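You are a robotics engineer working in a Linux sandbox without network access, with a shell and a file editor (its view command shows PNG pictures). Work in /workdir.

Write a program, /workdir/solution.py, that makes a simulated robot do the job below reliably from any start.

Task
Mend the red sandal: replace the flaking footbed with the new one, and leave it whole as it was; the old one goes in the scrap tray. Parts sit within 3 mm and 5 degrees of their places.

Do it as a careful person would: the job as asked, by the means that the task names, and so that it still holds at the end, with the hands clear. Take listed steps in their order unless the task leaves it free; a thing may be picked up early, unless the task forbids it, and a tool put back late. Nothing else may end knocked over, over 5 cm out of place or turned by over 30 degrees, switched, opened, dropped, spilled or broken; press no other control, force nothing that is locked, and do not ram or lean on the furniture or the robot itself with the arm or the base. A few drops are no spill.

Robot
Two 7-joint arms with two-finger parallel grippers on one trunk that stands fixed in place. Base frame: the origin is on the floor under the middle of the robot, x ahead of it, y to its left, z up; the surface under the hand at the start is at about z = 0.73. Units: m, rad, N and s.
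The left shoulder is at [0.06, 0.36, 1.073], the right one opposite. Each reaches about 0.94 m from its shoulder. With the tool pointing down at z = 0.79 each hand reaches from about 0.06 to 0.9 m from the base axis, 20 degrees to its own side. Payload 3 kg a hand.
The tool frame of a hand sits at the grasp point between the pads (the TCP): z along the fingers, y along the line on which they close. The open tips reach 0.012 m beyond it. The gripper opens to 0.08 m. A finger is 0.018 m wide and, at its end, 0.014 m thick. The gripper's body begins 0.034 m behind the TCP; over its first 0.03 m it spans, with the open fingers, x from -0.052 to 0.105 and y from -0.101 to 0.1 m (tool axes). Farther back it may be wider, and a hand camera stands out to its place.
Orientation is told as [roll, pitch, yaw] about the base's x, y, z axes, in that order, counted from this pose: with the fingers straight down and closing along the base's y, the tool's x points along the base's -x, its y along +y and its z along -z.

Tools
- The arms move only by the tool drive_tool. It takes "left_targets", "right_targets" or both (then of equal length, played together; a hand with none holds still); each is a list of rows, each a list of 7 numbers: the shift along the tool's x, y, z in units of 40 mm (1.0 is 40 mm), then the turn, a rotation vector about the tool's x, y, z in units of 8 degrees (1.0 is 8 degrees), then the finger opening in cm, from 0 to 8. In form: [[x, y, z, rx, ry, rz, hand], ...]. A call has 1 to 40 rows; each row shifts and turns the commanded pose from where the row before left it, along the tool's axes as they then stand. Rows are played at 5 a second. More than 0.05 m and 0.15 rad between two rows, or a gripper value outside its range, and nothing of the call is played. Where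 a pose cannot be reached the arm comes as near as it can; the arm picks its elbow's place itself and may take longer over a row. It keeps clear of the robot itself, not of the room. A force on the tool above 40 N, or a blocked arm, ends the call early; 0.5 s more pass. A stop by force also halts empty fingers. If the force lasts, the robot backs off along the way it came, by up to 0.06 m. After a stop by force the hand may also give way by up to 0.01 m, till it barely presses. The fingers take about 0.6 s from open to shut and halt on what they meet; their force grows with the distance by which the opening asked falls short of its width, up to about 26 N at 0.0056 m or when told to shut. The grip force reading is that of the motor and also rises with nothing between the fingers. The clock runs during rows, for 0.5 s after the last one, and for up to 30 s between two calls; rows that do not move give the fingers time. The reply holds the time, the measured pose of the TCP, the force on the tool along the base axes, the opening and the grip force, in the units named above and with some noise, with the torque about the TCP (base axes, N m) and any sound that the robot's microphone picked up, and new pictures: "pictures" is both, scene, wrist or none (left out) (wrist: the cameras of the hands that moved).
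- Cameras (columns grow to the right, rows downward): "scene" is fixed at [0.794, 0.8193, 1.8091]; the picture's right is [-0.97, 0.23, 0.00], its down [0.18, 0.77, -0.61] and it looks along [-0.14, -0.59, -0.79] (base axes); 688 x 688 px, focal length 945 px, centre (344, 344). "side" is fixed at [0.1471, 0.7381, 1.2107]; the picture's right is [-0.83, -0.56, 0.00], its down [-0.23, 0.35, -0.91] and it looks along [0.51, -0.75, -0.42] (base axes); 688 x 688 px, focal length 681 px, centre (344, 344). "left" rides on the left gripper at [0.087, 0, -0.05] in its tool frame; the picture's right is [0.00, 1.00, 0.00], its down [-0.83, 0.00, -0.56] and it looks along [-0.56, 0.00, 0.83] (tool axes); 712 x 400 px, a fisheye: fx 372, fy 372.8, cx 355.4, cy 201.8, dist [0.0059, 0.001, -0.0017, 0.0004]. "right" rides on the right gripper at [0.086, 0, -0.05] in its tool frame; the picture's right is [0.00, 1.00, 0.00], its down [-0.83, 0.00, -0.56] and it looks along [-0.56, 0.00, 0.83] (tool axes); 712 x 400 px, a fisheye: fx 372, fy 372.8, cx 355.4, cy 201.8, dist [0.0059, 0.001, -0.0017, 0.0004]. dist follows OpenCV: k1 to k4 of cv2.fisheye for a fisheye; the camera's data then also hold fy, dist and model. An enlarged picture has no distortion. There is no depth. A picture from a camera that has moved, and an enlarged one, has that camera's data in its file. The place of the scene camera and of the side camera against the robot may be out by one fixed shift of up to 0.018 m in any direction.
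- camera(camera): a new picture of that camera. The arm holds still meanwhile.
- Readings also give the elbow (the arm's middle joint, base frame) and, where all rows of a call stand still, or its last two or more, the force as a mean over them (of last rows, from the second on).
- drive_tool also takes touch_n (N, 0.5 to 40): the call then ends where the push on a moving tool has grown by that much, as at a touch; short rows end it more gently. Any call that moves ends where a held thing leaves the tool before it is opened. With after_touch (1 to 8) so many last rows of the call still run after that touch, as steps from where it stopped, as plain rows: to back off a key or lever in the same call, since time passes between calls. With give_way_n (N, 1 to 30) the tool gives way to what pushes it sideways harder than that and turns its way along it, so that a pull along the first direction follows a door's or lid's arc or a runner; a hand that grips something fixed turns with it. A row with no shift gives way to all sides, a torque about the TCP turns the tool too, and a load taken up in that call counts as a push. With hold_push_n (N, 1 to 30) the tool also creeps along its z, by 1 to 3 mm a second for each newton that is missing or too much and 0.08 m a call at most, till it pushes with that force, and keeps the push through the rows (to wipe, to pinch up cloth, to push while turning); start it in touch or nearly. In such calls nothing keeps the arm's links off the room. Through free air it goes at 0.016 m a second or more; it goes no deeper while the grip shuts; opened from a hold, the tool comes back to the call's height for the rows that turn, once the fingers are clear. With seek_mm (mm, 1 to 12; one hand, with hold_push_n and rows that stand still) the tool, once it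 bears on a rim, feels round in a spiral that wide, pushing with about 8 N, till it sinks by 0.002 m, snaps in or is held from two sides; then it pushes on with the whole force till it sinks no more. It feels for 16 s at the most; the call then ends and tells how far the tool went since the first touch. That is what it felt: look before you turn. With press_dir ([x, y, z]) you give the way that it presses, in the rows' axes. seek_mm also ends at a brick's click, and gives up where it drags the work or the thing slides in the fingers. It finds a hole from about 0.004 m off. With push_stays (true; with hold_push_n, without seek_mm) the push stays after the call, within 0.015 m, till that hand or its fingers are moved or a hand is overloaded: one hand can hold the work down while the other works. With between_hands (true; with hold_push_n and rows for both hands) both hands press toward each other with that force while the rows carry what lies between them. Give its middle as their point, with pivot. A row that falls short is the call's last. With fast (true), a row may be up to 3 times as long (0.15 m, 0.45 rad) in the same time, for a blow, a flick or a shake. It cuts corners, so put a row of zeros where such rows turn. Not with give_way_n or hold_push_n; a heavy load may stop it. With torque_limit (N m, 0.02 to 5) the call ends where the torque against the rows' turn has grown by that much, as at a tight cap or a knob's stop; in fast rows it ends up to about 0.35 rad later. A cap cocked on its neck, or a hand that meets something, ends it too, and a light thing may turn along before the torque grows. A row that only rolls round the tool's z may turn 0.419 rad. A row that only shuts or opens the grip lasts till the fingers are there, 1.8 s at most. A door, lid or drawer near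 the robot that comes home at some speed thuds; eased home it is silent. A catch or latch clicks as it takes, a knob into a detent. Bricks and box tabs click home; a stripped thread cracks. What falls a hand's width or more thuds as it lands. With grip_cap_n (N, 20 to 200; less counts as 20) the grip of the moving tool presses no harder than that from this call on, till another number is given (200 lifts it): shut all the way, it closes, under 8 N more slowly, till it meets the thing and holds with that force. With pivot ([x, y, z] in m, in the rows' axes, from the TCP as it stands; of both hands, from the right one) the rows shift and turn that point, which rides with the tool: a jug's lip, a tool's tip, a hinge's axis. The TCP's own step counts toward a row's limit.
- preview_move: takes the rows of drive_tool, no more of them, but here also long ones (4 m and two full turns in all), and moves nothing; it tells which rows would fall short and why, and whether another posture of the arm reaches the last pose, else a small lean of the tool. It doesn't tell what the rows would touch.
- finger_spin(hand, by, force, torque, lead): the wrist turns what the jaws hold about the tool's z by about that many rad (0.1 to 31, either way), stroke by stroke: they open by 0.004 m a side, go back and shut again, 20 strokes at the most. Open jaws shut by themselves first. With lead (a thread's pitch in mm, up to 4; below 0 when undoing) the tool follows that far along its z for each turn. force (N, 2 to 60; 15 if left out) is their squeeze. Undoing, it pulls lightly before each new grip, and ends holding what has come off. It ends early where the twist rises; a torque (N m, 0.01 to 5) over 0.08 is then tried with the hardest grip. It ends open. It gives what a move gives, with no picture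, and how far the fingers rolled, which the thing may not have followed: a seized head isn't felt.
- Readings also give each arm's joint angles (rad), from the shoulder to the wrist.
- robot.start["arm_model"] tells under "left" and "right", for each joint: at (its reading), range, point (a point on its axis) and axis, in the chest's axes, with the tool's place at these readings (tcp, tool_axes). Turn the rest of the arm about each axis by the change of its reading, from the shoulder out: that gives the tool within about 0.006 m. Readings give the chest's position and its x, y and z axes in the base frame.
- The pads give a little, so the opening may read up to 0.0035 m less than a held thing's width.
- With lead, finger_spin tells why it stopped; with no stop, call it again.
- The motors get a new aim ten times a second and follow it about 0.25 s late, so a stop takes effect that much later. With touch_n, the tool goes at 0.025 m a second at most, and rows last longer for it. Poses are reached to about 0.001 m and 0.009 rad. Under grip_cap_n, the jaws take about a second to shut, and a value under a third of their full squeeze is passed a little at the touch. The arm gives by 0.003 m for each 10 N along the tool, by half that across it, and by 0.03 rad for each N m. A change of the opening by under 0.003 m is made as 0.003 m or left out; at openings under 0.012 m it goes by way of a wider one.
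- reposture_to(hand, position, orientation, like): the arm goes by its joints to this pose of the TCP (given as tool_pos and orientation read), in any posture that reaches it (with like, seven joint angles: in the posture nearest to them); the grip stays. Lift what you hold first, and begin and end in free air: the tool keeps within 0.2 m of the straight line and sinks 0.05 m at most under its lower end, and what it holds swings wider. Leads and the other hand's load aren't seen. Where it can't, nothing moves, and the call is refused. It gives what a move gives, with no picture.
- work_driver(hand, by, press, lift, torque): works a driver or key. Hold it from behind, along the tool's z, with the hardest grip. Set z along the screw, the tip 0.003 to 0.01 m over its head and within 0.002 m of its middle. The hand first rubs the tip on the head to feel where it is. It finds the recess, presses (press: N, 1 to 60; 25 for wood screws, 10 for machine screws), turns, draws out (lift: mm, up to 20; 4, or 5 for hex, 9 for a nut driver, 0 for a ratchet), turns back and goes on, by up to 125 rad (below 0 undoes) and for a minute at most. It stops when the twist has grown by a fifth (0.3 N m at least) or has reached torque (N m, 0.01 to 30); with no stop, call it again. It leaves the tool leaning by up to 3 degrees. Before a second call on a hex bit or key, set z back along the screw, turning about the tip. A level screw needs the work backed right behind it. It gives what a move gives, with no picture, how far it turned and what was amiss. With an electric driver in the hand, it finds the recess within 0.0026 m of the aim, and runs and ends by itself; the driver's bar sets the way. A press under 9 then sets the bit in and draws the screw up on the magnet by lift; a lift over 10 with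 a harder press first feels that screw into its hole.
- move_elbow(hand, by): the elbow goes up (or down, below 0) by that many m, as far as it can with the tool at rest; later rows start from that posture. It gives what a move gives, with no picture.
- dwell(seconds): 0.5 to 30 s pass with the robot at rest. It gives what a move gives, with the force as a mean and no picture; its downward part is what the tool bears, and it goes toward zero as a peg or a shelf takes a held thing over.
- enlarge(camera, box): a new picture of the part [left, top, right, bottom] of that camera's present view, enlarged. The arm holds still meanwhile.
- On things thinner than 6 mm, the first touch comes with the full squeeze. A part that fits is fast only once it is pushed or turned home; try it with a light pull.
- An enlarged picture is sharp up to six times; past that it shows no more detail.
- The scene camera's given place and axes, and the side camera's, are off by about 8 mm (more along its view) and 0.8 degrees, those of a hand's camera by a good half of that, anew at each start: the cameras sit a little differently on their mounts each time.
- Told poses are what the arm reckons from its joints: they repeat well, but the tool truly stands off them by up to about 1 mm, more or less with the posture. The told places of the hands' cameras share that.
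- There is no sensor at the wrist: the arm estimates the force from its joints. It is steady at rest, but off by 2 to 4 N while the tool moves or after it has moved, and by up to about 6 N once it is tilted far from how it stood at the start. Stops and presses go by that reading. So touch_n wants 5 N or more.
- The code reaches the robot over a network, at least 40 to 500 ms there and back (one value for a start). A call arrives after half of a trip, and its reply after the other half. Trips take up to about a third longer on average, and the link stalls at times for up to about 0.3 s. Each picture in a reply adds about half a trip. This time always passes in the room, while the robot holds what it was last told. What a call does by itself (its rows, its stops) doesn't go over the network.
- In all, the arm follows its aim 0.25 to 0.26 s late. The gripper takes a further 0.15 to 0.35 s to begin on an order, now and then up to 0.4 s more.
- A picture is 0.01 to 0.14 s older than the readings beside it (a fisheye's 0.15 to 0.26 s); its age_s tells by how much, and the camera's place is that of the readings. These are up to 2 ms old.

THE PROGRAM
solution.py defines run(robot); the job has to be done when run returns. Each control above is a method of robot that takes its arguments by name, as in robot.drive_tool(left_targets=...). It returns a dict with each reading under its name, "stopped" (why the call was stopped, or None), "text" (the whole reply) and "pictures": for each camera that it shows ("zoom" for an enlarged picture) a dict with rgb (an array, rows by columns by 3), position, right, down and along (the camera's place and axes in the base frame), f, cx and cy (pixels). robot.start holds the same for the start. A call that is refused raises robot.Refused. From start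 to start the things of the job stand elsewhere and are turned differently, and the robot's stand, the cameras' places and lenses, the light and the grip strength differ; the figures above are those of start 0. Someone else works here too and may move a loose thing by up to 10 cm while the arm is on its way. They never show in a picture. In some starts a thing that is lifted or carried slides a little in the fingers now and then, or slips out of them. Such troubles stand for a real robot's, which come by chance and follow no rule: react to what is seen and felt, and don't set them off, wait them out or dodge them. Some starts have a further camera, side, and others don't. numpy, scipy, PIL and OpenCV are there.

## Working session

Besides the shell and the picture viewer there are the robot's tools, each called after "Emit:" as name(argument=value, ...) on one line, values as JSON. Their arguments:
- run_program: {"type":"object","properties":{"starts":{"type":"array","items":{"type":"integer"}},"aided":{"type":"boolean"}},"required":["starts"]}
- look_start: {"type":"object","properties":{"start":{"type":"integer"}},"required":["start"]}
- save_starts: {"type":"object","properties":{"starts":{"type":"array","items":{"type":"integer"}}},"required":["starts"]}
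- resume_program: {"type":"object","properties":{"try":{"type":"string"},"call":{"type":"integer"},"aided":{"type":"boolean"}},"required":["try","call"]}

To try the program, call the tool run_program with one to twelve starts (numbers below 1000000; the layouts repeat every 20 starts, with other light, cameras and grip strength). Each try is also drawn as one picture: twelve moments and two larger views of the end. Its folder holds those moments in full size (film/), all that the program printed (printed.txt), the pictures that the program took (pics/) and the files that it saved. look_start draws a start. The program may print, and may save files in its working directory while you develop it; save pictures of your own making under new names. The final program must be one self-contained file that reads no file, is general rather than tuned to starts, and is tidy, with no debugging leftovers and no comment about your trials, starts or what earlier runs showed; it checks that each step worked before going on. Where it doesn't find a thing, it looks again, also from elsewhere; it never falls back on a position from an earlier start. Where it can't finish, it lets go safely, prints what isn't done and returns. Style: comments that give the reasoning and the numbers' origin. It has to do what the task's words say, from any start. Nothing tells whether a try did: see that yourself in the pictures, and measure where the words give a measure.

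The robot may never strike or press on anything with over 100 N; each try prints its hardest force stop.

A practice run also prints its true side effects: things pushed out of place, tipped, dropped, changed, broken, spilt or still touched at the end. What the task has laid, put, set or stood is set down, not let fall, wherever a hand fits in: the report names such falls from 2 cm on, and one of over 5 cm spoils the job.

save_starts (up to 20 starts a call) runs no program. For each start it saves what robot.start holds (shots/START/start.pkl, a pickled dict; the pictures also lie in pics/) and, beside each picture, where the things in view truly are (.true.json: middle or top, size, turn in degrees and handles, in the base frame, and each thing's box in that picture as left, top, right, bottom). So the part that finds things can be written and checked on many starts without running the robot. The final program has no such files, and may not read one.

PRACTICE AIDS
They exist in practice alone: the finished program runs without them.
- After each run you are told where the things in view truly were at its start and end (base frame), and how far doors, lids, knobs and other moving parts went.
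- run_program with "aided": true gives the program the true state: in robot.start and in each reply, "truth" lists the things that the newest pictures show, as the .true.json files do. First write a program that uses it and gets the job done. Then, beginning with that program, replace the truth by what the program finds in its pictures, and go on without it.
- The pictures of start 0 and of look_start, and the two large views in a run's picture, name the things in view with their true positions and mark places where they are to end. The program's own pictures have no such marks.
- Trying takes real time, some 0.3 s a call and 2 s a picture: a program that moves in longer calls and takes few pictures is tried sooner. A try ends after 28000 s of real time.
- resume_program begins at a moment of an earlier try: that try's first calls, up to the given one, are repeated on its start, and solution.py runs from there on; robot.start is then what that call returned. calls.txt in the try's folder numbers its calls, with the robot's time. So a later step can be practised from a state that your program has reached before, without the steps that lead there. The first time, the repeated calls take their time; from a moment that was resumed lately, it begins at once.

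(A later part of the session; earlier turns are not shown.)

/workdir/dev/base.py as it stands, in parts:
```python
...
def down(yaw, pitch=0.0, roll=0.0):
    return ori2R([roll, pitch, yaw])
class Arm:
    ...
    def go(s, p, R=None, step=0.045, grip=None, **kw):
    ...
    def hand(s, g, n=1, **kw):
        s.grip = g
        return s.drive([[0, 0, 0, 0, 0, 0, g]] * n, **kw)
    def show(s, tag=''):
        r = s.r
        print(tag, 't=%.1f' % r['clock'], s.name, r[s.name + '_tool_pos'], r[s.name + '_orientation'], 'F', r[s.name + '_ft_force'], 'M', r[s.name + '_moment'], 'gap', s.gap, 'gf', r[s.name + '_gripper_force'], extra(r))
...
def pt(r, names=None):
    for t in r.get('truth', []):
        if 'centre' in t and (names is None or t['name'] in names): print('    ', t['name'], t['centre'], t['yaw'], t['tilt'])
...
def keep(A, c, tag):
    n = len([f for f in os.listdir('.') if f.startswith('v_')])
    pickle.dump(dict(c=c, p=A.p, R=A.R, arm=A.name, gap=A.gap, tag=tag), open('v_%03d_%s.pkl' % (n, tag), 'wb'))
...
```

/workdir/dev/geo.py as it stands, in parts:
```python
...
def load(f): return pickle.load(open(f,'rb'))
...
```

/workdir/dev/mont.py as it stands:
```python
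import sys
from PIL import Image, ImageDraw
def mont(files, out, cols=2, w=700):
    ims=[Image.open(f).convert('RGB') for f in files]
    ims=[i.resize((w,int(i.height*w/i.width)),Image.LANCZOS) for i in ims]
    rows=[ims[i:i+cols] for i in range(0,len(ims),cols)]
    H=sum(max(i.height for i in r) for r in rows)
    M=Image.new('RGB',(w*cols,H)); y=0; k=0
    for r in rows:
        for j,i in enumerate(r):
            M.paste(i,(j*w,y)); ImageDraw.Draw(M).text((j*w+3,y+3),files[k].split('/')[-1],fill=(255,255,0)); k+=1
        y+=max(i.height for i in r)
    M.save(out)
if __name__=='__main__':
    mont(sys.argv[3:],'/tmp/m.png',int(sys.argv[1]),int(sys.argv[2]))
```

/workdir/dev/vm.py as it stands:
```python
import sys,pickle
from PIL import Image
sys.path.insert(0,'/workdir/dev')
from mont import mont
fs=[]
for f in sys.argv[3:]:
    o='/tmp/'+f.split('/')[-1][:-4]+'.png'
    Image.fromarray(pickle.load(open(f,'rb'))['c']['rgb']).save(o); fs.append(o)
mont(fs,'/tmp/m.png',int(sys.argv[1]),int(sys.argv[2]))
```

View /tmp/m.png

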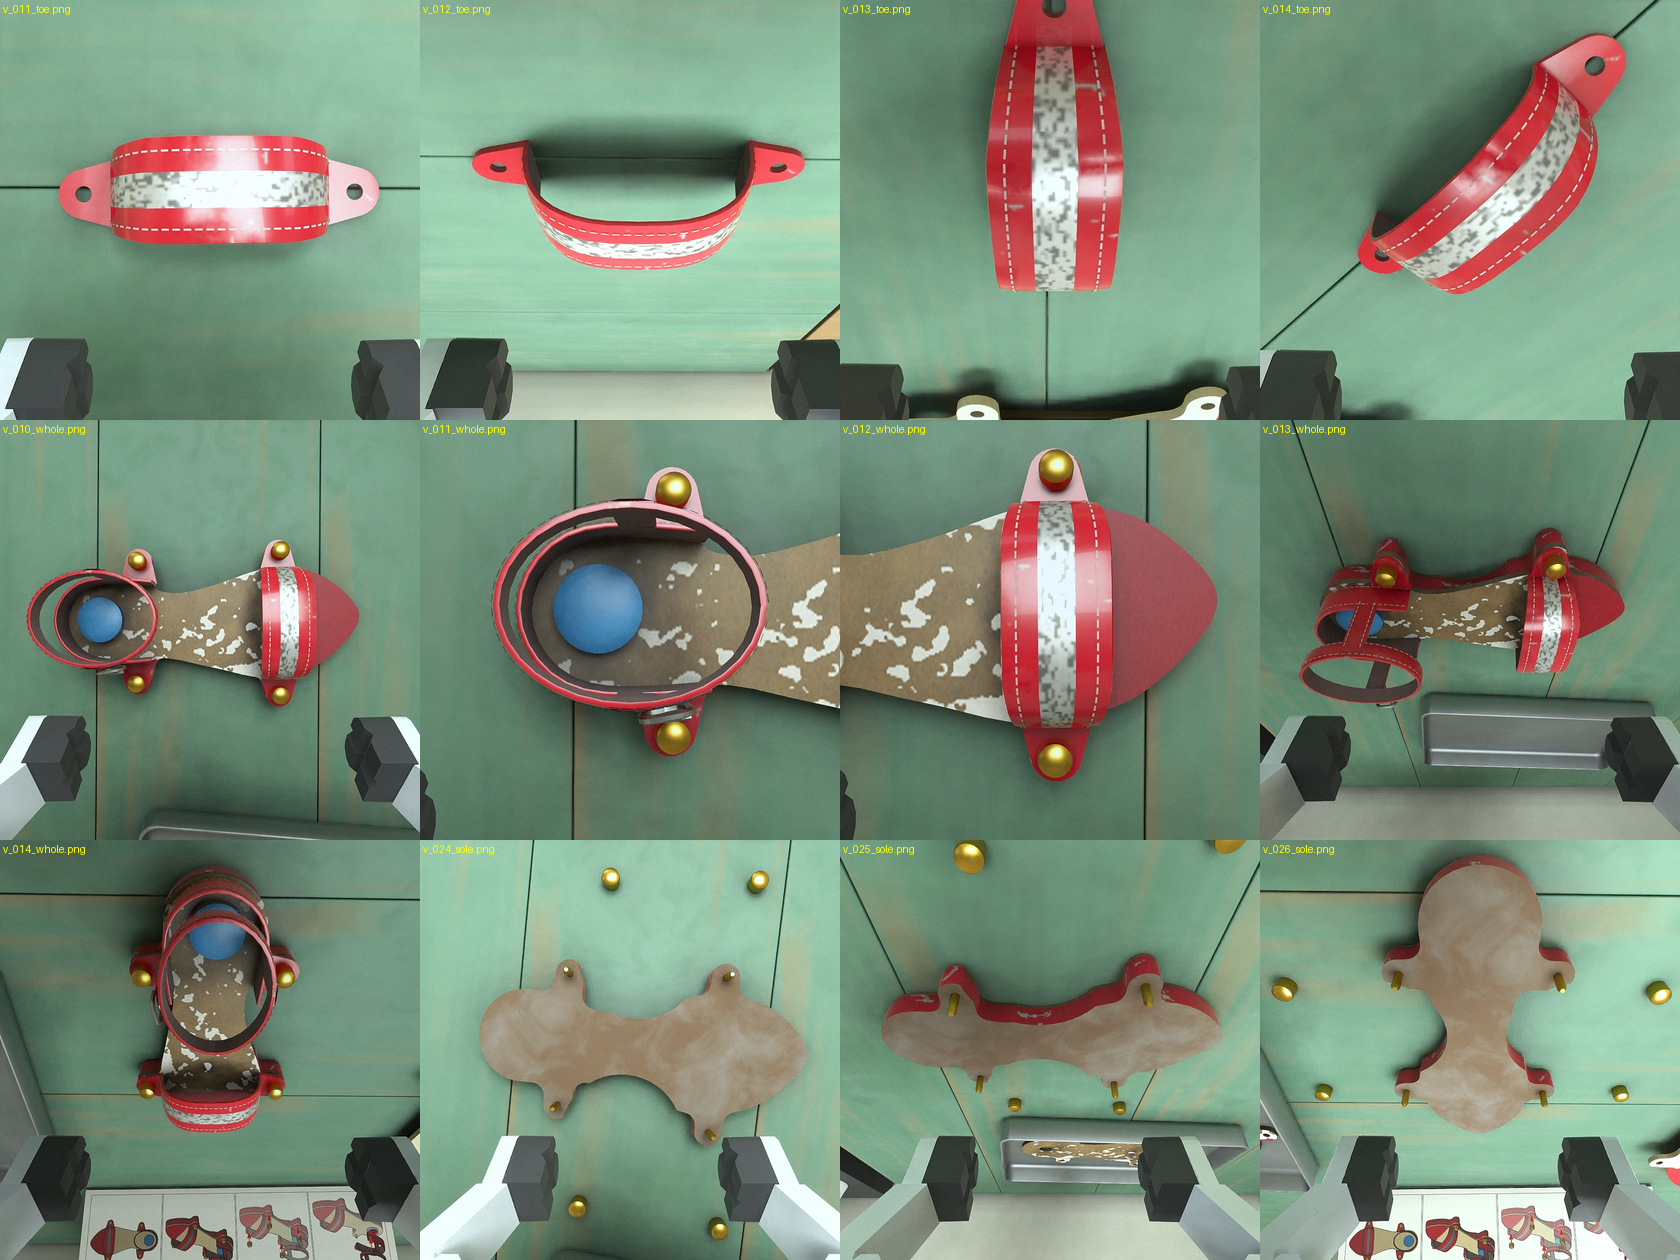

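```bash
cd /workdir; grep -n "" runs/006_start0/printed.txt | sed -n '14,110p' | cut -c1-230 | grep -v "^[0-9]*:    *t=" | head -70; tail -5 runs/006_start0/calls.txt | cut -c1-200
```

```text
14:     brass cap [0.555, 0.013, 0.763] 0.0 0
15:     brass cap [0.554, 0.129, 0.763] 0.0 0
16:     brass cap [0.44, 0.022, 0.763] 0.0 0
17:     brass cap [0.44, 0.12, 0.763] 0.0 0
18: t=54.1 left [0.501, 0.0284, 0.9409] [-0.004, 0.597, -1.571] F [-0.3, -0.5, 0.6] M [0.36, 0.12, 0.02] gap 0.0799 gf 0.0 []
19: t=56.7 left [0.4253, 0.0274, 0.8904] [-0.004, 0.597, -1.571] F [-0.7, 0.4, 1.3] M [0.23, 0.24, -0.03] gap 0.0799 gf 0.0 []
20: t=58.6 left [0.5555, 0.0278, 0.8904] [-0.009, 0.597, -1.572] F [-0.8, 0.1, 0.0] M [0.22, 0.1, -0.02] gap 0.0799 gf 0.1 []
21: t=61.5 left [0.4996, 0.1815, 0.9096] [0.001, -0.277, -1.569] F [1.0, -1.5, 0.9] M [0.16, 0.08, 0.08] gap 0.0799 gf 0.1 []
22: t=65.3 left [0.4168, 0.0707, 0.9263] [0.004, -0.105, 0.007] F [0.6, 0.0, 0.1] M [0.11, 0.23, -0.03] gap 0.0799 gf 0.0 []
23: t=72.4 right [0.5546, 0.0714, 0.8195] [0.003, -0.523, 1.573] F [0.6, -2.2, 0.0] M [0.15, 0.11, -0.06] gap 0.0 gf 17.7 []
24:  resync right [-0.0002 -0.0008 -0.0103]
25: t=74.0 right [0.5547, 0.0718, 0.8103] [0.002, -0.524, 1.574] F [1.8, -1.3, 1.9] M [0.02, 0.2, 0.05] gap 0.0 gf 17.9 ['stopped in row 1 (right hand): the force on the tool changed']
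26:hold t=75.7 right [0.5547, 0.0718, 0.8101] [-0.002, -0.525, 1.576] F [-1.8, -2.6, 13.9] M [0.0, 0.27, 0.03] gap 0.0 gf 17.4 []
27: t=77.1 left [0.5538, 0.1582, 0.8308] [0.0, -0.26, -1.569] F [0.8, -0.8, 0.6] M [0.14, 0.04, 0.03] gap 0.0254 gf 0.0 []
29: t=80.3 left [0.554, 0.1328, 0.7736] [0.003, -0.262, -1.568] F [1.0, -0.2, 1.5] M [0.0, 0.09, 0.22] gap 0.0254 gf 0.1 []
30: t=81.7 left [0.5537, 0.1328, 0.7738] [0.004, -0.262, -1.569] F [0.3, -0.4, 0.6] M [-0.01, 0.03, 0.22] gap 0.013 gf 26.2 ['heard: pop', 'left_mean force: [0.54, -0.29, 1.12]', 'right_mean force: [-1.22, -2.59, 14.02]']
31:0 t=82.7 left [0.5543, 0.1325, 0.775] [0.004, -0.262, -1.569] F [0.1, -0.3, 0.6] M [-0.04, 0.07, 0.14] gap 0.013 gf 26.6 []
33:1 t=83.8 left [0.5539, 0.1323, 0.7769] [0.004, -0.262, -1.569] F [1.1, -0.1, -0.9] M [-0.04, 0.12, 0.08] gap 0.013 gf 26.3 []
35:2 t=84.8 left [0.5536, 0.132, 0.7791] [0.004, -0.262, -1.569] F [0.6, -0.8, -1.1] M [0.06, 0.08, 0.07] gap 0.013 gf 25.9 []
37:3 t=85.8 left [0.5538, 0.1332, 0.7813] [0.004, -0.262, -1.569] F [0.3, -1.2, -0.8] M [0.09, -0.03, 0.01] gap 0.013 gf 26.2 []
39:4 t=86.8 left [0.5534, 0.1328, 0.7831] [0.005, -0.262, -1.569] F [0.6, -0.2, -1.2] M [-0.06, 0.01, 0.0] gap 0.013 gf 26.6 []
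41:  resync left [ 0.0005 -0.0007 -0.0048]
42: t=91.7 left [0.5735, 0.2128, 0.7464] [-0.002, -0.262, -1.56] F [-0.4, 0.2, 1.1] M [0.11, 0.14, 0.17] gap 0.013 gf 26.3 ['stopped in row 1 (left hand): the force on the tool changed ']
43:     red sandal sole [0.5, 0.071, 0.747] 0.0 0
44:     brass cap [0.555, 0.013, 0.763] 0.0 0
45:     brass cap [0.574, 0.209, 0.736] 1.0 0
46:     brass cap [0.44, 0.022, 0.763] 0.0 0
47:     brass cap [0.439, 0.12, 0.763] 0.0 0
48: t=95.9 left [0.4397, 0.1492, 0.8298] [0.005, -0.262, -1.573] F [0.7, -0.8, 0.2] M [0.22, 0.23, 0.01] gap 0.0259 gf 0.1 []
50: t=98.6 left [0.4391, 0.1238, 0.7718] [0.002, -0.263, -1.574] F [0.4, 0.4, 1.0] M [0.13, 0.15, 0.1] gap 0.0259 gf 0.1 []
51: t=100.0 left [0.4393, 0.1239, 0.7718] [0.002, -0.263, -1.574] F [0.1, 0.6, 0.3] M [0.14, 0.16, 0.1] gap 0.013 gf 25.5 ['left_mean force: [0.14, 0.01, 1.05]', 'right_mean force: [-0.37, -1.04, 1.23]']
52:0 t=101.0 left [0.4392, 0.1239, 0.773] [0.0, -0.262, -1.574] F [0.1, -0.7, -2.3] M [0.18, 0.16, 0.07] gap 0.013 gf 25.6 []
54:1 t=102.0 left [0.4395, 0.1236, 0.7748] [0.0, -0.262, -1.574] F [0.3, -0.4, -3.8] M [0.15, 0.15, 0.07] gap 0.013 gf 26.2 []
56:2 t=103.1 left [0.4394, 0.1234, 0.7768] [0.0, -0.262, -1.574] F [1.1, -1.3, -5.0] M [0.16, 0.16, 0.07] gap 0.013 gf 26.3 []
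58:3 t=104.1 left [0.4393, 0.1235, 0.7787] [0.0, -0.262, -1.574] F [1.6, -0.3, -5.5] M [0.09, 0.19, 0.07] gap 0.013 gf 25.8 []
60:4 t=105.1 left [0.4395, 0.1233, 0.7804] [0.0, -0.262, -1.574] F [1.3, -0.5, -5.3] M [0.15, 0.16, 0.09] gap 0.0132 gf 25.8 []
62:  resync left [ 0.0005 -0.0008 -0.0028]
63: t=109.9 left [0.4595, 0.2039, 0.7444] [0.002, -0.264, -1.575] F [0.0, -1.6, 0.1] M [0.28, 0.04, 0.08] gap 0.013 gf 26.0 ['stopped in row 1 (left hand): the force on the tool changed ']
64:     red sandal sole [0.499, 0.072, 0.747] 1.0 0
65:     brass cap [0.554, 0.014, 0.763] 1.0 0
66:     brass cap [0.574, 0.209, 0.736] 1.0 0
67:     brass cap [0.439, 0.022, 0.763] 1.0 0
68:     brass cap [0.46, 0.2, 0.736] 1.0 0
69: t=121.2 left [0.554, 0.0702, 0.82] [0.0, -0.516, -1.569] F [-0.4, 0.1, -0.1] M [0.03, 0.13, 0.18] gap 0.0 gf 19.9 []
70:  resync left [ 0.0006  0.0003 -0.0102]
71: t=122.8 left [0.5539, 0.0707, 0.8102] [0.002, -0.516, -1.569] F [1.4, -0.6, 0.6] M [0.16, 0.18, 0.06] gap 0.0 gf 20.6 ['stopped in row 1 (left hand): the force on the tool changed ']
72:hold t=124.4 left [0.5539, 0.0706, 0.8098] [0.003, -0.517, -1.572] F [-2.3, 0.1, 15.3] M [0.16, 0.23, 0.11] gap 0.0 gf 20.3 []
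73: t=126.1 right [0.5547, -0.0164, 0.8366] [-0.001, -0.262, 1.574] F [-0.7, -3.7, -0.7] M [0.37, -0.01, -0.19] gap 0.0259 gf 0.1 []
75:  resync right [ 0.0011  0.0025 -0.0076]
76: t=129.3 right [0.5542, 0.0097, 0.7724] [0.005, -0.26, 1.573] F [-0.1, -0.8, 2.4] M [0.04, 0.07, -0.09] gap 0.0259 gf 0.1 ['stops so far: 1, the hardest at 40 N']
77: t=130.8 right [0.5542, 0.0096, 0.7725] [0.005, -0.26, 1.573] F [-0.4, -0.7, 2.3] M [0.04, 0.07, -0.1] gap 0.013 gf 25.9 ['stops so far: 1, the hardest at 40 N', 'left_mean force: [0.74, -0.38, 0.51]', 'right_mean force: [-0.24
78:0 t=131.8 right [0.5542, 0.0098, 0.773] [0.005, -0.259, 1.573] F [0.4, -0.3, -1.8] M [-0.01, 0.11, -0.11] gap 0.013 gf 26.1 ['stops so far: 1, the hardest at 40 N']
80:1 t=132.8 right [0.5545, 0.0098, 0.775] [0.005, -0.259, 1.573] F [0.6, -1.1, -5.8] M [0.11, 0.13, -0.06] gap 0.013 gf 26.6 ['stops so far: 1, the hardest at 40 N']
82:2 t=134.0 right [0.5548, 0.0097, 0.7787] [0.003, -0.262, 1.573] F [0.8, -1.1, 0.3] M [0.16, 0.09, -0.1] gap 0.013 gf 25.6 ['heard: pop', 'stops so far: 1, the hardest at 40 N']
84:3 t=135.0 right [0.5546, 0.0098, 0.7803] [0.005, -0.26, 1.573] F [1.3, -1.6, 0.2] M [0.16, 0.14, -0.13] gap 0.013 gf 26.0 ['stops so far: 1, the hardest at 40 N']
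86:4 t=136.1 right [0.5547, 0.0096, 0.7822] [0.005, -0.26, 1.573] F [0.3, -1.7, 0.5] M [0.16, -0.01, -0.11] gap 0.013 gf 26.4 ['stops so far: 1, the hardest at 40 N']
88:  resync right [ 0.0006 -0.     -0.0031]
89: t=140.9 right [0.5744, -0.0701, 0.7447] [0.005, -0.26, 1.573] F [-0.2, -3.6, 2.5] M [0.31, -0.1, 0.04] gap 0.013 gf 26.0 ['stops so far: 1, the hardest at 40 N', 'stopped in row 1 (right hand): the force on the tool changed']
90:     red sandal sole [0.499, 0.071, 0.747] 1.0 0
91:     brass cap [0.575, -0.065, 0.736] 1.0 0
92:     brass cap [0.574, 0.209, 0.736] 1.0 0
93:     brass cap [0.44, 0.022, 0.763] 1.0 0
94:     brass cap [0.46, 0.2, 0.736] 1.0 0
95: t=145.1 right [0.4402, -0.0077, 0.8305] [0.0, -0.262, 1.569] F [0.5, -0.2, 1.7] M [0.03, 0.14, -0.03] gap 0.0259 gf 0.0 ['stops so far: 1, the hardest at 40 N']
97: t=147.9 right [0.4401, 0.0186, 0.7721] [0.003, -0.262, 1.569] F [0.0, -2.6, 3.1] M [0.3, 0.13, -0.05] gap 0.0259 gf 0.1 ['stops so far: 1, the hardest at 40 N']
98: t=149.3 right [0.4401, 0.0187, 0.7723] [0.003, -0.262, 1.569] F [-0.4, -3.2, 2.9] M [0.36, 0.12, -0.06] gap 0.013 gf 26.1 ['stops so far: 1, the hardest at 40 N', 'left_mean force: [0.4, 0.36, -0.27]', 'right_mean force: [-0.1
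99:0 t=150.3 right [0.4399, 0.0188, 0.774] [0.003, -0.26, 1.569] F [-0.6, -2.4, -0.3] M [0.25, 0.05, -0.08] gap 0.013 gf 25.8 ['stops so far: 1, the hardest at 40 N']
101:1 t=151.3 right [0.4403, 0.0188, 0.7763] [0.003, -0.262, 1.569] F [1.1, -1.9, -2.6] M [0.32, 0.2, -0.03] gap 0.013 gf 25.4 ['stops so far: 1, the hardest at 40 N']
103:2 t=152.4 right [0.4403, 0.0189, 0.7779] [0.005, -0.26, 1.569] F [1.0, -2.4, -3.5] M [0.29, 0.12, -0.01] gap 0.013 gf 26.1 ['stops so far: 1, the hardest at 40 N']
105:3 t=153.4 right [0.4403, 0.0189, 0.7796] [0.005, -0.26, 1.569] F [1.1, -2.1, -4.5] M [0.26, 0.13, -0.06] gap 0.013 gf 26.0 ['stops so far: 1, the hardest at 40 N']
110 160.6 s drive_tool
111 161.8 s drive_tool
112 163.0 s drive_tool
113 164.4 s drive_tool
114 166.6 s drive_tool
```

```bash
cd /workdir; cat > dev/e7.py <<'EOF'
def run(robot):
    st = {'r': robot.start}
    L, Rr = Arm(robot, 'left', st), Arm(robot, 'right', st)
    r = Rr.go([0.5, -0.25, 0.95], down(np.pi / 2), grip=8.0, pictures='scene'); pt(r)
    tilt = np.radians(15)
    RL = down(-np.pi / 2, -tilt); z = RL[:, 2]
    for q, tcp in [([0.5740, 0.2128, 0.7464], [0.5535, 0.1328, 0.7735]), ([0.4597, 0.2039, 0.7450], [0.4385, 0.1239, 0.7718])]:
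        q, tcp = np.array(q), np.array(tcp)
        L.go(q + [0, 0, 0.06], RL, grip=2.6); L.go(q + [0, 0, 0.01]); L.go(q, step=0.002); L.hand(0.0); L.show('grip')
        L.go(q + [0, 0, 0.06])
        r = robot.enlarge(camera='left', box=[276, 240, 436, 400]); keep(L, r['pictures']['zoom'], 'capheld')
        L.go(tcp + [0, 0, 0.03]); L.go(tcp + [0, 0, 0.014])
        r = robot.enlarge(camera='left', box=[276, 240, 436, 400]); keep(L, r['pictures']['zoom'], 'capover')
        for i in range(13):
            r = L.go(L.cp - [0, 0, 0.002 if i < 4 else 0.0015]); print(i, np.round(L.cp, 4), end=' '); L.show()
        r = robot.enlarge(camera='left', box=[276, 240, 436, 400]); keep(L, r['pictures']['zoom'], 'cappressed')
        L.go(tcp); L.hand(2.6); L.show('open')
        r = L.go(L.cp + [0, 0, 0.1], pictures='scene'); pt(r, ['brass cap', 'red sandal sole'])
EOF
cat dev/base.py dev/e7.py > solution.py
```

```text
(no output)
```

Emit:
resume_program(try="006_start0", call=114, aided=true)

```text
start 0: the program ran to its end; ended at 227 s after 53 calls; force stops 0; side effects: none; picture: runs/009_start0/film.png
truly, at the start (base frame, m): red sandal sole middle [0.611, 0.072, 0.747], turned -92.0 degrees; new footbed middle [0.622, 0.34, 0.748], turned 0.0 degrees; heel pad middle [0.613, 0.162, 0.757], turned -92.0 degrees; toe strap middle [0.609, 0.017, 0.775], turned -92.0 degrees; ankle strap middle [0.613, 0.15, 0.786], turned -92.0 degrees; brass cap middle [0.551, 0.019, 0.763], turned -92.0 degrees; brass cap middle [0.667, 0.015, 0.763], turned -92.0 degrees; brass cap middle [0.563, 0.133, 0.763], turned -92.0 degrees; brass cap middle [0.661, 0.13, 0.763], turned -92.0 degrees; flaking footbed middle [0.611, 0.072, 0.751], turned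 -92.0 degrees; scrap tray top [0.584, -0.197, 0.734], turned -95.0 degrees; scrap tray middle [0.584, -0.197, 0.745], turned -95.0 degrees
truly, at the end (base frame, m): red sandal sole middle [0.498, 0.072, 0.747], turned 0.0 degrees; new footbed middle [0.622, 0.34, 0.748], turned 0.0 degrees; heel pad middle [0.409, 0.072, 0.757], turned -2.0 degrees; toe strap middle [0.553, 0.073, 0.775], turned 1.0 degrees; ankle strap middle [0.421, 0.072, 0.786], turned 0.0 degrees; brass cap middle [0.575, -0.065, 0.736], turned 1.0 degrees; brass cap middle [0.553, 0.13, 0.763], turned 1.0 degrees; brass cap middle [0.46, -0.059, 0.736], turned 0.0 degrees; brass cap middle [0.438, 0.121, 0.763], turned 1.0 degrees; flaking footbed middle [0.498, 0.072, 0.751], turned 0.0 degrees; scrap tray top [0.584, -0.197, 0.734], turned -95.0 degrees; scrap tray middle [0.584, -0.197, 0.745], turned -95.0 degrees; leaflet middle [0.879, 0.112, 0.863], turned -88.0 degrees
1.0 0
     brass cap [0.46, -0.059, 0.736] 0.0 0
     brass cap [0.46, 0.2, 0.736] 1.0 0
grip t=204.0 left [0.46, 0.2032, 0.7469] [0.0, -0.257, -1.571] F [0.6, -0.7, 1.2] M [0.09, 0.17, 0.19] gap 0.013 gf 25.9 []
0 [0.4385 0.1239 0.7838]  t=209.5 left [0.4384, 0.1239, 0.7858] [0.0, -0.257, -1.571] F [0.7, 0.0, 0.7] M [0.12, 0.21, 0.2] gap 0.013 gf 25.9 []
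1 [0.4385 0.1239 0.7818]  t=210.5 left [0.4386, 0.1238, 0.7835] [0.0, -0.257, -1.571] F [0.8, -0.7, 0.5] M [0.17, 0.2, 0.19] gap 0.013 gf 26.1 []
2 [0.4385 0.1239 0.7798]  t=211.5 left [0.4384, 0.124, 0.7816] [0.0, -0.257, -1.571] F [0.5, -0.6, 0.1] M [0.12, 0.17, 0.2] gap 0.013 gf 26.5 []
3 [0.4385 0.1239 0.7778]  t=212.5 left [0.4382, 0.1237, 0.7792] [0.0, -0.257, -1.571] F [0.9, -0.3, 0.4] M [0.14, 0.18, 0.19] gap 0.013 gf 25.4 []
4 [0.4385 0.1239 0.7763]  t=213.6 left [0.4383, 0.1238, 0.7782] [0.0, -0.257, -1.571] F [0.0, -0.6, 0.6] M [0.16, 0.07, 0.16] gap 0.013 gf 26.4 []
5 [0.4385 0.1239 0.7748]  t=214.6 left [0.4386, 0.1237, 0.7767] [0.0, -0.257, -1.571] F [0.2, -1.4, 0.6] M [0.22, 0.09, 0.16] gap 0.013 gf 25.7 []
6 [0.4385 0.1239 0.7733]  t=215.6 left [0.4384, 0.1238, 0.7751] [0.0, -0.257, -1.571] F [0.5, -0.1, 2.2] M [0.09, 0.09, 0.15] gap 0.013 gf 25.3 []
7 [0.4385 0.1239 0.7718]  t=216.6 left [0.4385, 0.1238, 0.775] [0.002, -0.257, -1.571] F [0.7, -0.3, 4.2] M [0.09, 0.05, 0.18] gap 0.013 gf 26.6 []
8 [0.4385 0.1239 0.7703]  t=217.7 left [0.4388, 0.1237, 0.7748] [0.002, -0.258, -1.573] F [-1.0, 0.0, 9.8] M [0.1, 0.11, 0.17] gap 0.013 gf 26.2 []
9 [0.4385 0.1239 0.7688]  t=218.7 left [0.4384, 0.1236, 0.7737] [0.002, -0.258, -1.573] F [-1.0, -0.1, 10.6] M [0.07, 0.15, 0.16] gap 0.013 gf 25.8 ['heard: snap']
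10 [0.4385 0.1239 0.7673]  t=219.7 left [0.4384, 0.1236, 0.7736] [0.002, -0.258, -1.573] F [-3.2, 0.8, 15.9] M [0.03, 0.18, 0.16] gap 0.013 gf 26.1 []
11 [0.4385 0.1239 0.7658]  t=220.8 left [0.4385, 0.1238, 0.7724] [0.004, -0.258, -1.574] F [-3.2, 2.0, 15.7] M [0.04, 0.14, 0.16] gap 0.0132 gf 25.8 []
12 [0.4385 0.1239 0.7643]  t=221.8 left [0.4383, 0.1237, 0.7712] [0.004, -0.258, -1.574] F [-3.0, 1.5, 16.7] M [0.01, 0.13, 0.14] gap 0.0132 gf 26.5 []
open t=224.9 left [0.4386, 0.1244, 0.7739] [-0.002, -0.255, -1.57] F [0.0, -0.7, -0.7] M [0.07, 0.0, 0.1] gap 0.0259 gf 0.1 []
     red sandal sole [0.498, 0.072, 0.747] 0.0 0
     brass cap [0.575, -0.065, 0.736] 1.0 0
     brass cap [0.553, 0.13, 0.763] 1.0 0
     brass cap [0.46, -0.059, 0.736] 0.0 0
     brass cap [0.438, 0.121, 0.763] 1.0 0
```

```bash
cd /workdir; cut -c1-220 runs/009_start0/printed.txt | sed -n 12,32p; python3 dev/vm.py 3 420 runs/009_start0/v_*.pkl
```

```text
     leaflet [0.879, 0.112, 0.863] -88.0 0
grip t=175.2 left [0.574, 0.2123, 0.7472] [0.0, -0.258, -1.571] F [-0.3, -0.1, 1.4] M [-0.04, 0.03, 0.15] gap 0.013 gf 25.7 []
0 [0.5535 0.1328 0.7855]  t=180.8 left [0.5528, 0.1319, 0.7861] [0.0, -0.258, -1.571] F [0.8, -0.6, 0.0] M [0.06, 0.22, 0.17] gap 0.013 gf 26.1 []
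1 [0.5535 0.1328 0.7835]  t=181.9 left [0.5528, 0.1319, 0.7841] [0.0, -0.258, -1.571] F [0.9, -0.1, 0.7] M [0.03, 0.22, 0.16] gap 0.013 gf 25.7 []
2 [0.5535 0.1328 0.7815]  t=182.9 left [0.5528, 0.1319, 0.7821] [0.0, -0.258, -1.571] F [0.6, -0.7, -0.2] M [0.08, 0.16, 0.17] gap 0.013 gf 25.9 []
3 [0.5535 0.1328 0.7795]  t=183.9 left [0.5528, 0.1321, 0.78] [0.0, -0.258, -1.571] F [0.0, -0.9, -0.3] M [0.07, 0.0, 0.23] gap 0.013 gf 25.8 []
4 [0.5535 0.1328 0.778 ]  t=184.9 left [0.553, 0.1322, 0.779] [0.0, -0.258, -1.571] F [0.6, -1.0, -0.3] M [0.02, 0.09, 0.25] gap 0.013 gf 25.8 []
5 [0.5535 0.1328 0.7765]  t=186.0 left [0.5531, 0.1323, 0.7775] [0.0, -0.258, -1.571] F [0.5, -1.1, -0.5] M [0.07, 0.08, 0.21] gap 0.013 gf 25.7 []
6 [0.5535 0.1328 0.775 ]  t=187.0 left [0.553, 0.132, 0.7758] [0.0, -0.258, -1.571] F [0.4, -0.1, -0.5] M [-0.07, 0.08, 0.24] gap 0.013 gf 25.5 []
7 [0.5535 0.1328 0.7735]  t=188.0 left [0.5532, 0.1321, 0.7753] [0.0, -0.258, -1.571] F [0.6, -0.2, 1.7] M [-0.05, 0.05, 0.21] gap 0.013 gf 25.8 []
8 [0.5535 0.1328 0.772 ]  t=189.0 left [0.5532, 0.1322, 0.7752] [0.0, -0.258, -1.571] F [-0.9, 0.0, 5.0] M [-0.05, 0.1, 0.21] gap 0.013 gf 25.7 []
9 [0.5535 0.1328 0.7705]  t=190.0 left [0.5529, 0.1323, 0.7743] [0.0, -0.258, -1.571] F [-2.5, 0.1, 7.8] M [0.01, 0.14, 0.22] gap 0.013 gf 26.0 ['heard: snap']
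10 [0.5535 0.1328 0.769 ]  t=191.0 left [0.553, 0.1323, 0.7743] [0.0, -0.258, -1.571] F [-2.9, 0.2, 10.3] M [-0.01, 0.14, 0.22] gap 0.013 gf 26.5 []
11 [0.5535 0.1328 0.7675]  t=192.1 left [0.553, 0.1323, 0.7739] [0.002, -0.258, -1.572] F [-4.1, 0.4, 13.9] M [-0.02, 0.16, 0.19] gap 0.013 gf 26.1 []
12 [0.5535 0.1328 0.766 ]  t=193.1 left [0.5529, 0.1321, 0.7724] [0.002, -0.258, -1.572] F [-4.4, 1.1, 15.2] M [-0.03, 0.19, 0.19] gap 0.0132 gf 26.2 []
open t=196.0 left [0.5529, 0.1321, 0.7748] [0.0, -0.257, -1.571] F [0.2, -0.4, 0.5] M [0.04, 0.12, 0.08] gap 0.0259 gf 0.0 []
     red sandal sole [0.499, 0.071, 0.747] 1.0 0
     brass cap [0.575, -0.065, 0.736] 1.0 0
     brass cap [0.553, 0.13, 0.763] 1.0 0
     brass cap [0.46, -0.059, 0.736] 0.0 0
     brass cap [0.46, 0.2, 0.736] 1.0 0
```

View /tmp/m.png

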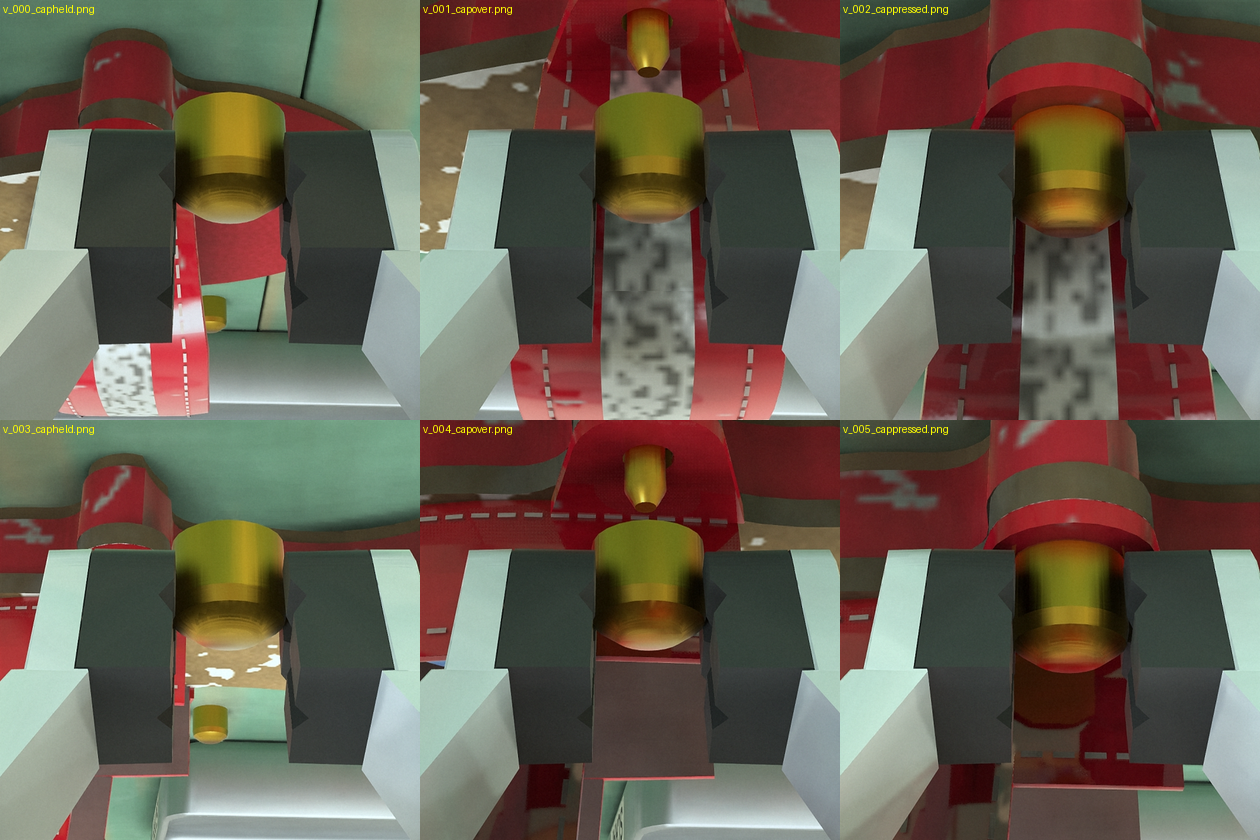

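```bash
cd /workdir; python3 dev/vm.py 2 712 runs/008_start0/v_00[12]*.pkl runs/008_start0/v_009*.pkl runs/008_start0/v_010*.pkl runs/008_start0/v_017*.pkl runs/008_start0/v_023*.pkl
```

```text
(no output)
```

View /tmp/m.png

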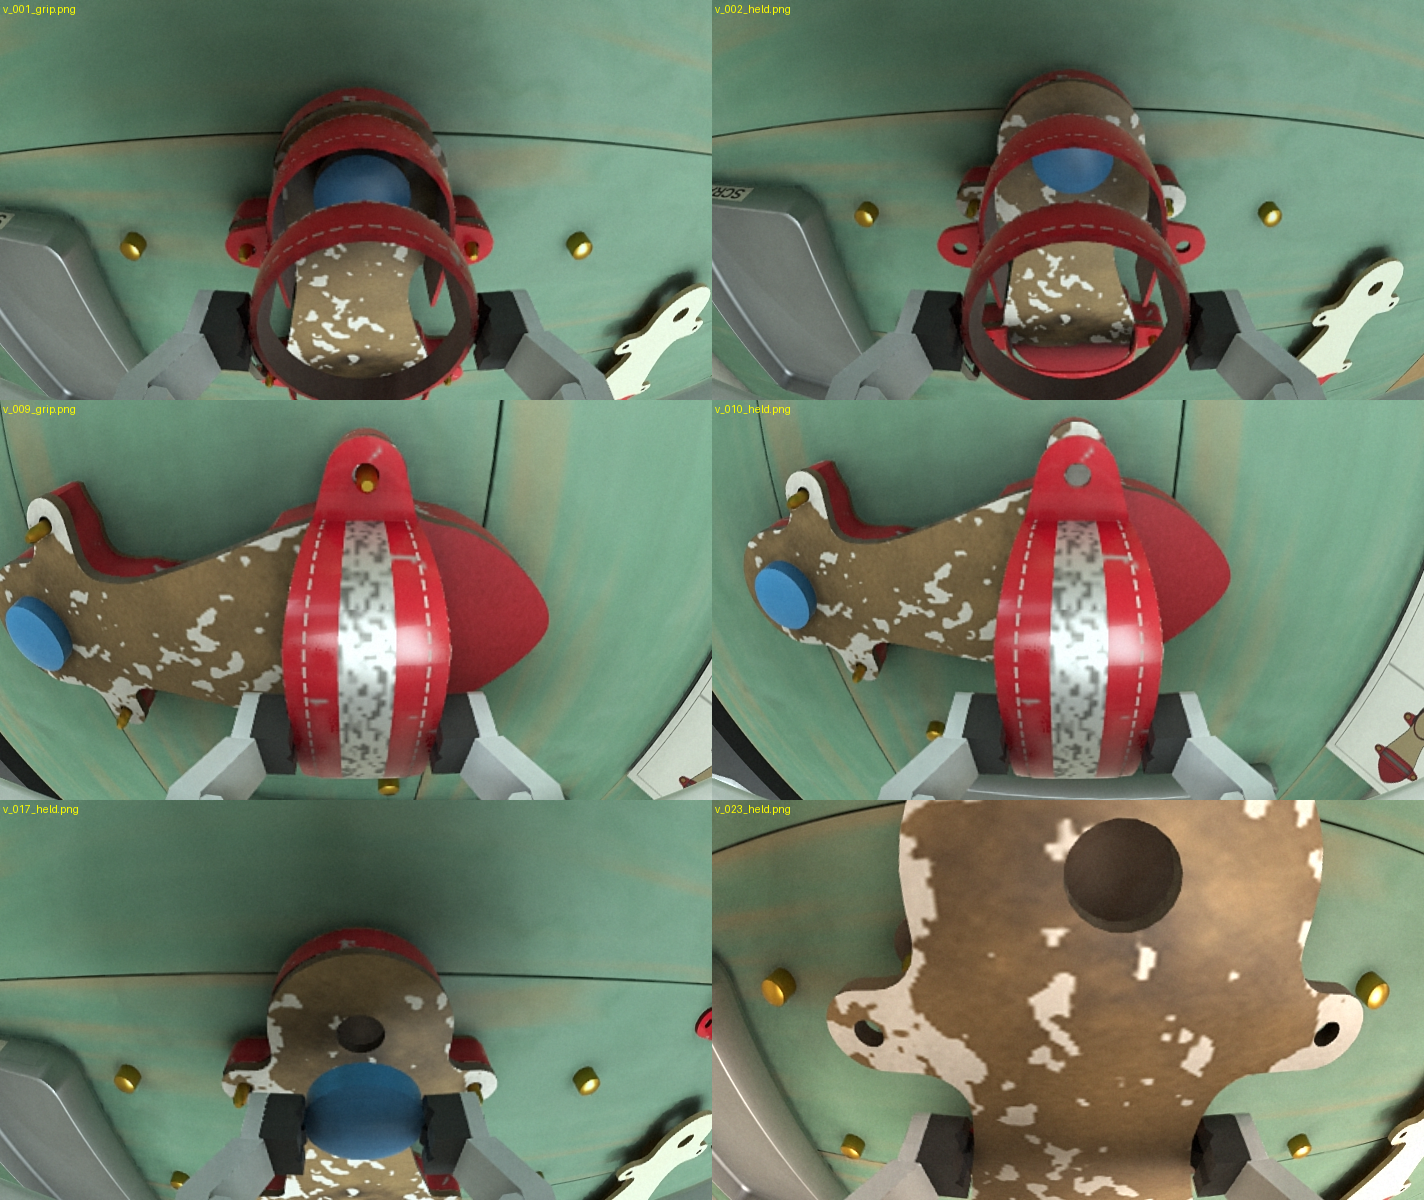

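```bash
cd /workdir; cat > /tmp/a.py <<'EOF'
import sys; sys.path.insert(0,'dev')
from geo import *
from PIL import Image
a=load('runs/006_start0/v_010_whole.pkl')['c']['rgb']
b=load('runs/009_start0/v_003_capheld.pkl')['c']['rgb']
c=np.array(Image.open('start0/pics/000_left.png').convert('RGB'))
A=cv2.resize(a[470:712],None,fx=2,fy=2,interpolation=cv2.INTER_CUBIC)
C=cv2.resize(c[250:400],None,fx=2,fy=2,interpolation=cv2.INTER_CUBIC)
B=cv2.resize(b[180:640],None,fx=2,fy=2,interpolation=cv2.INTER_CUBIC)
Image.fromarray(np.vstack([A,C,B])).save('/tmp/m.png')
EOF
python3 /tmp/a.py
```

```text
(no output)
```

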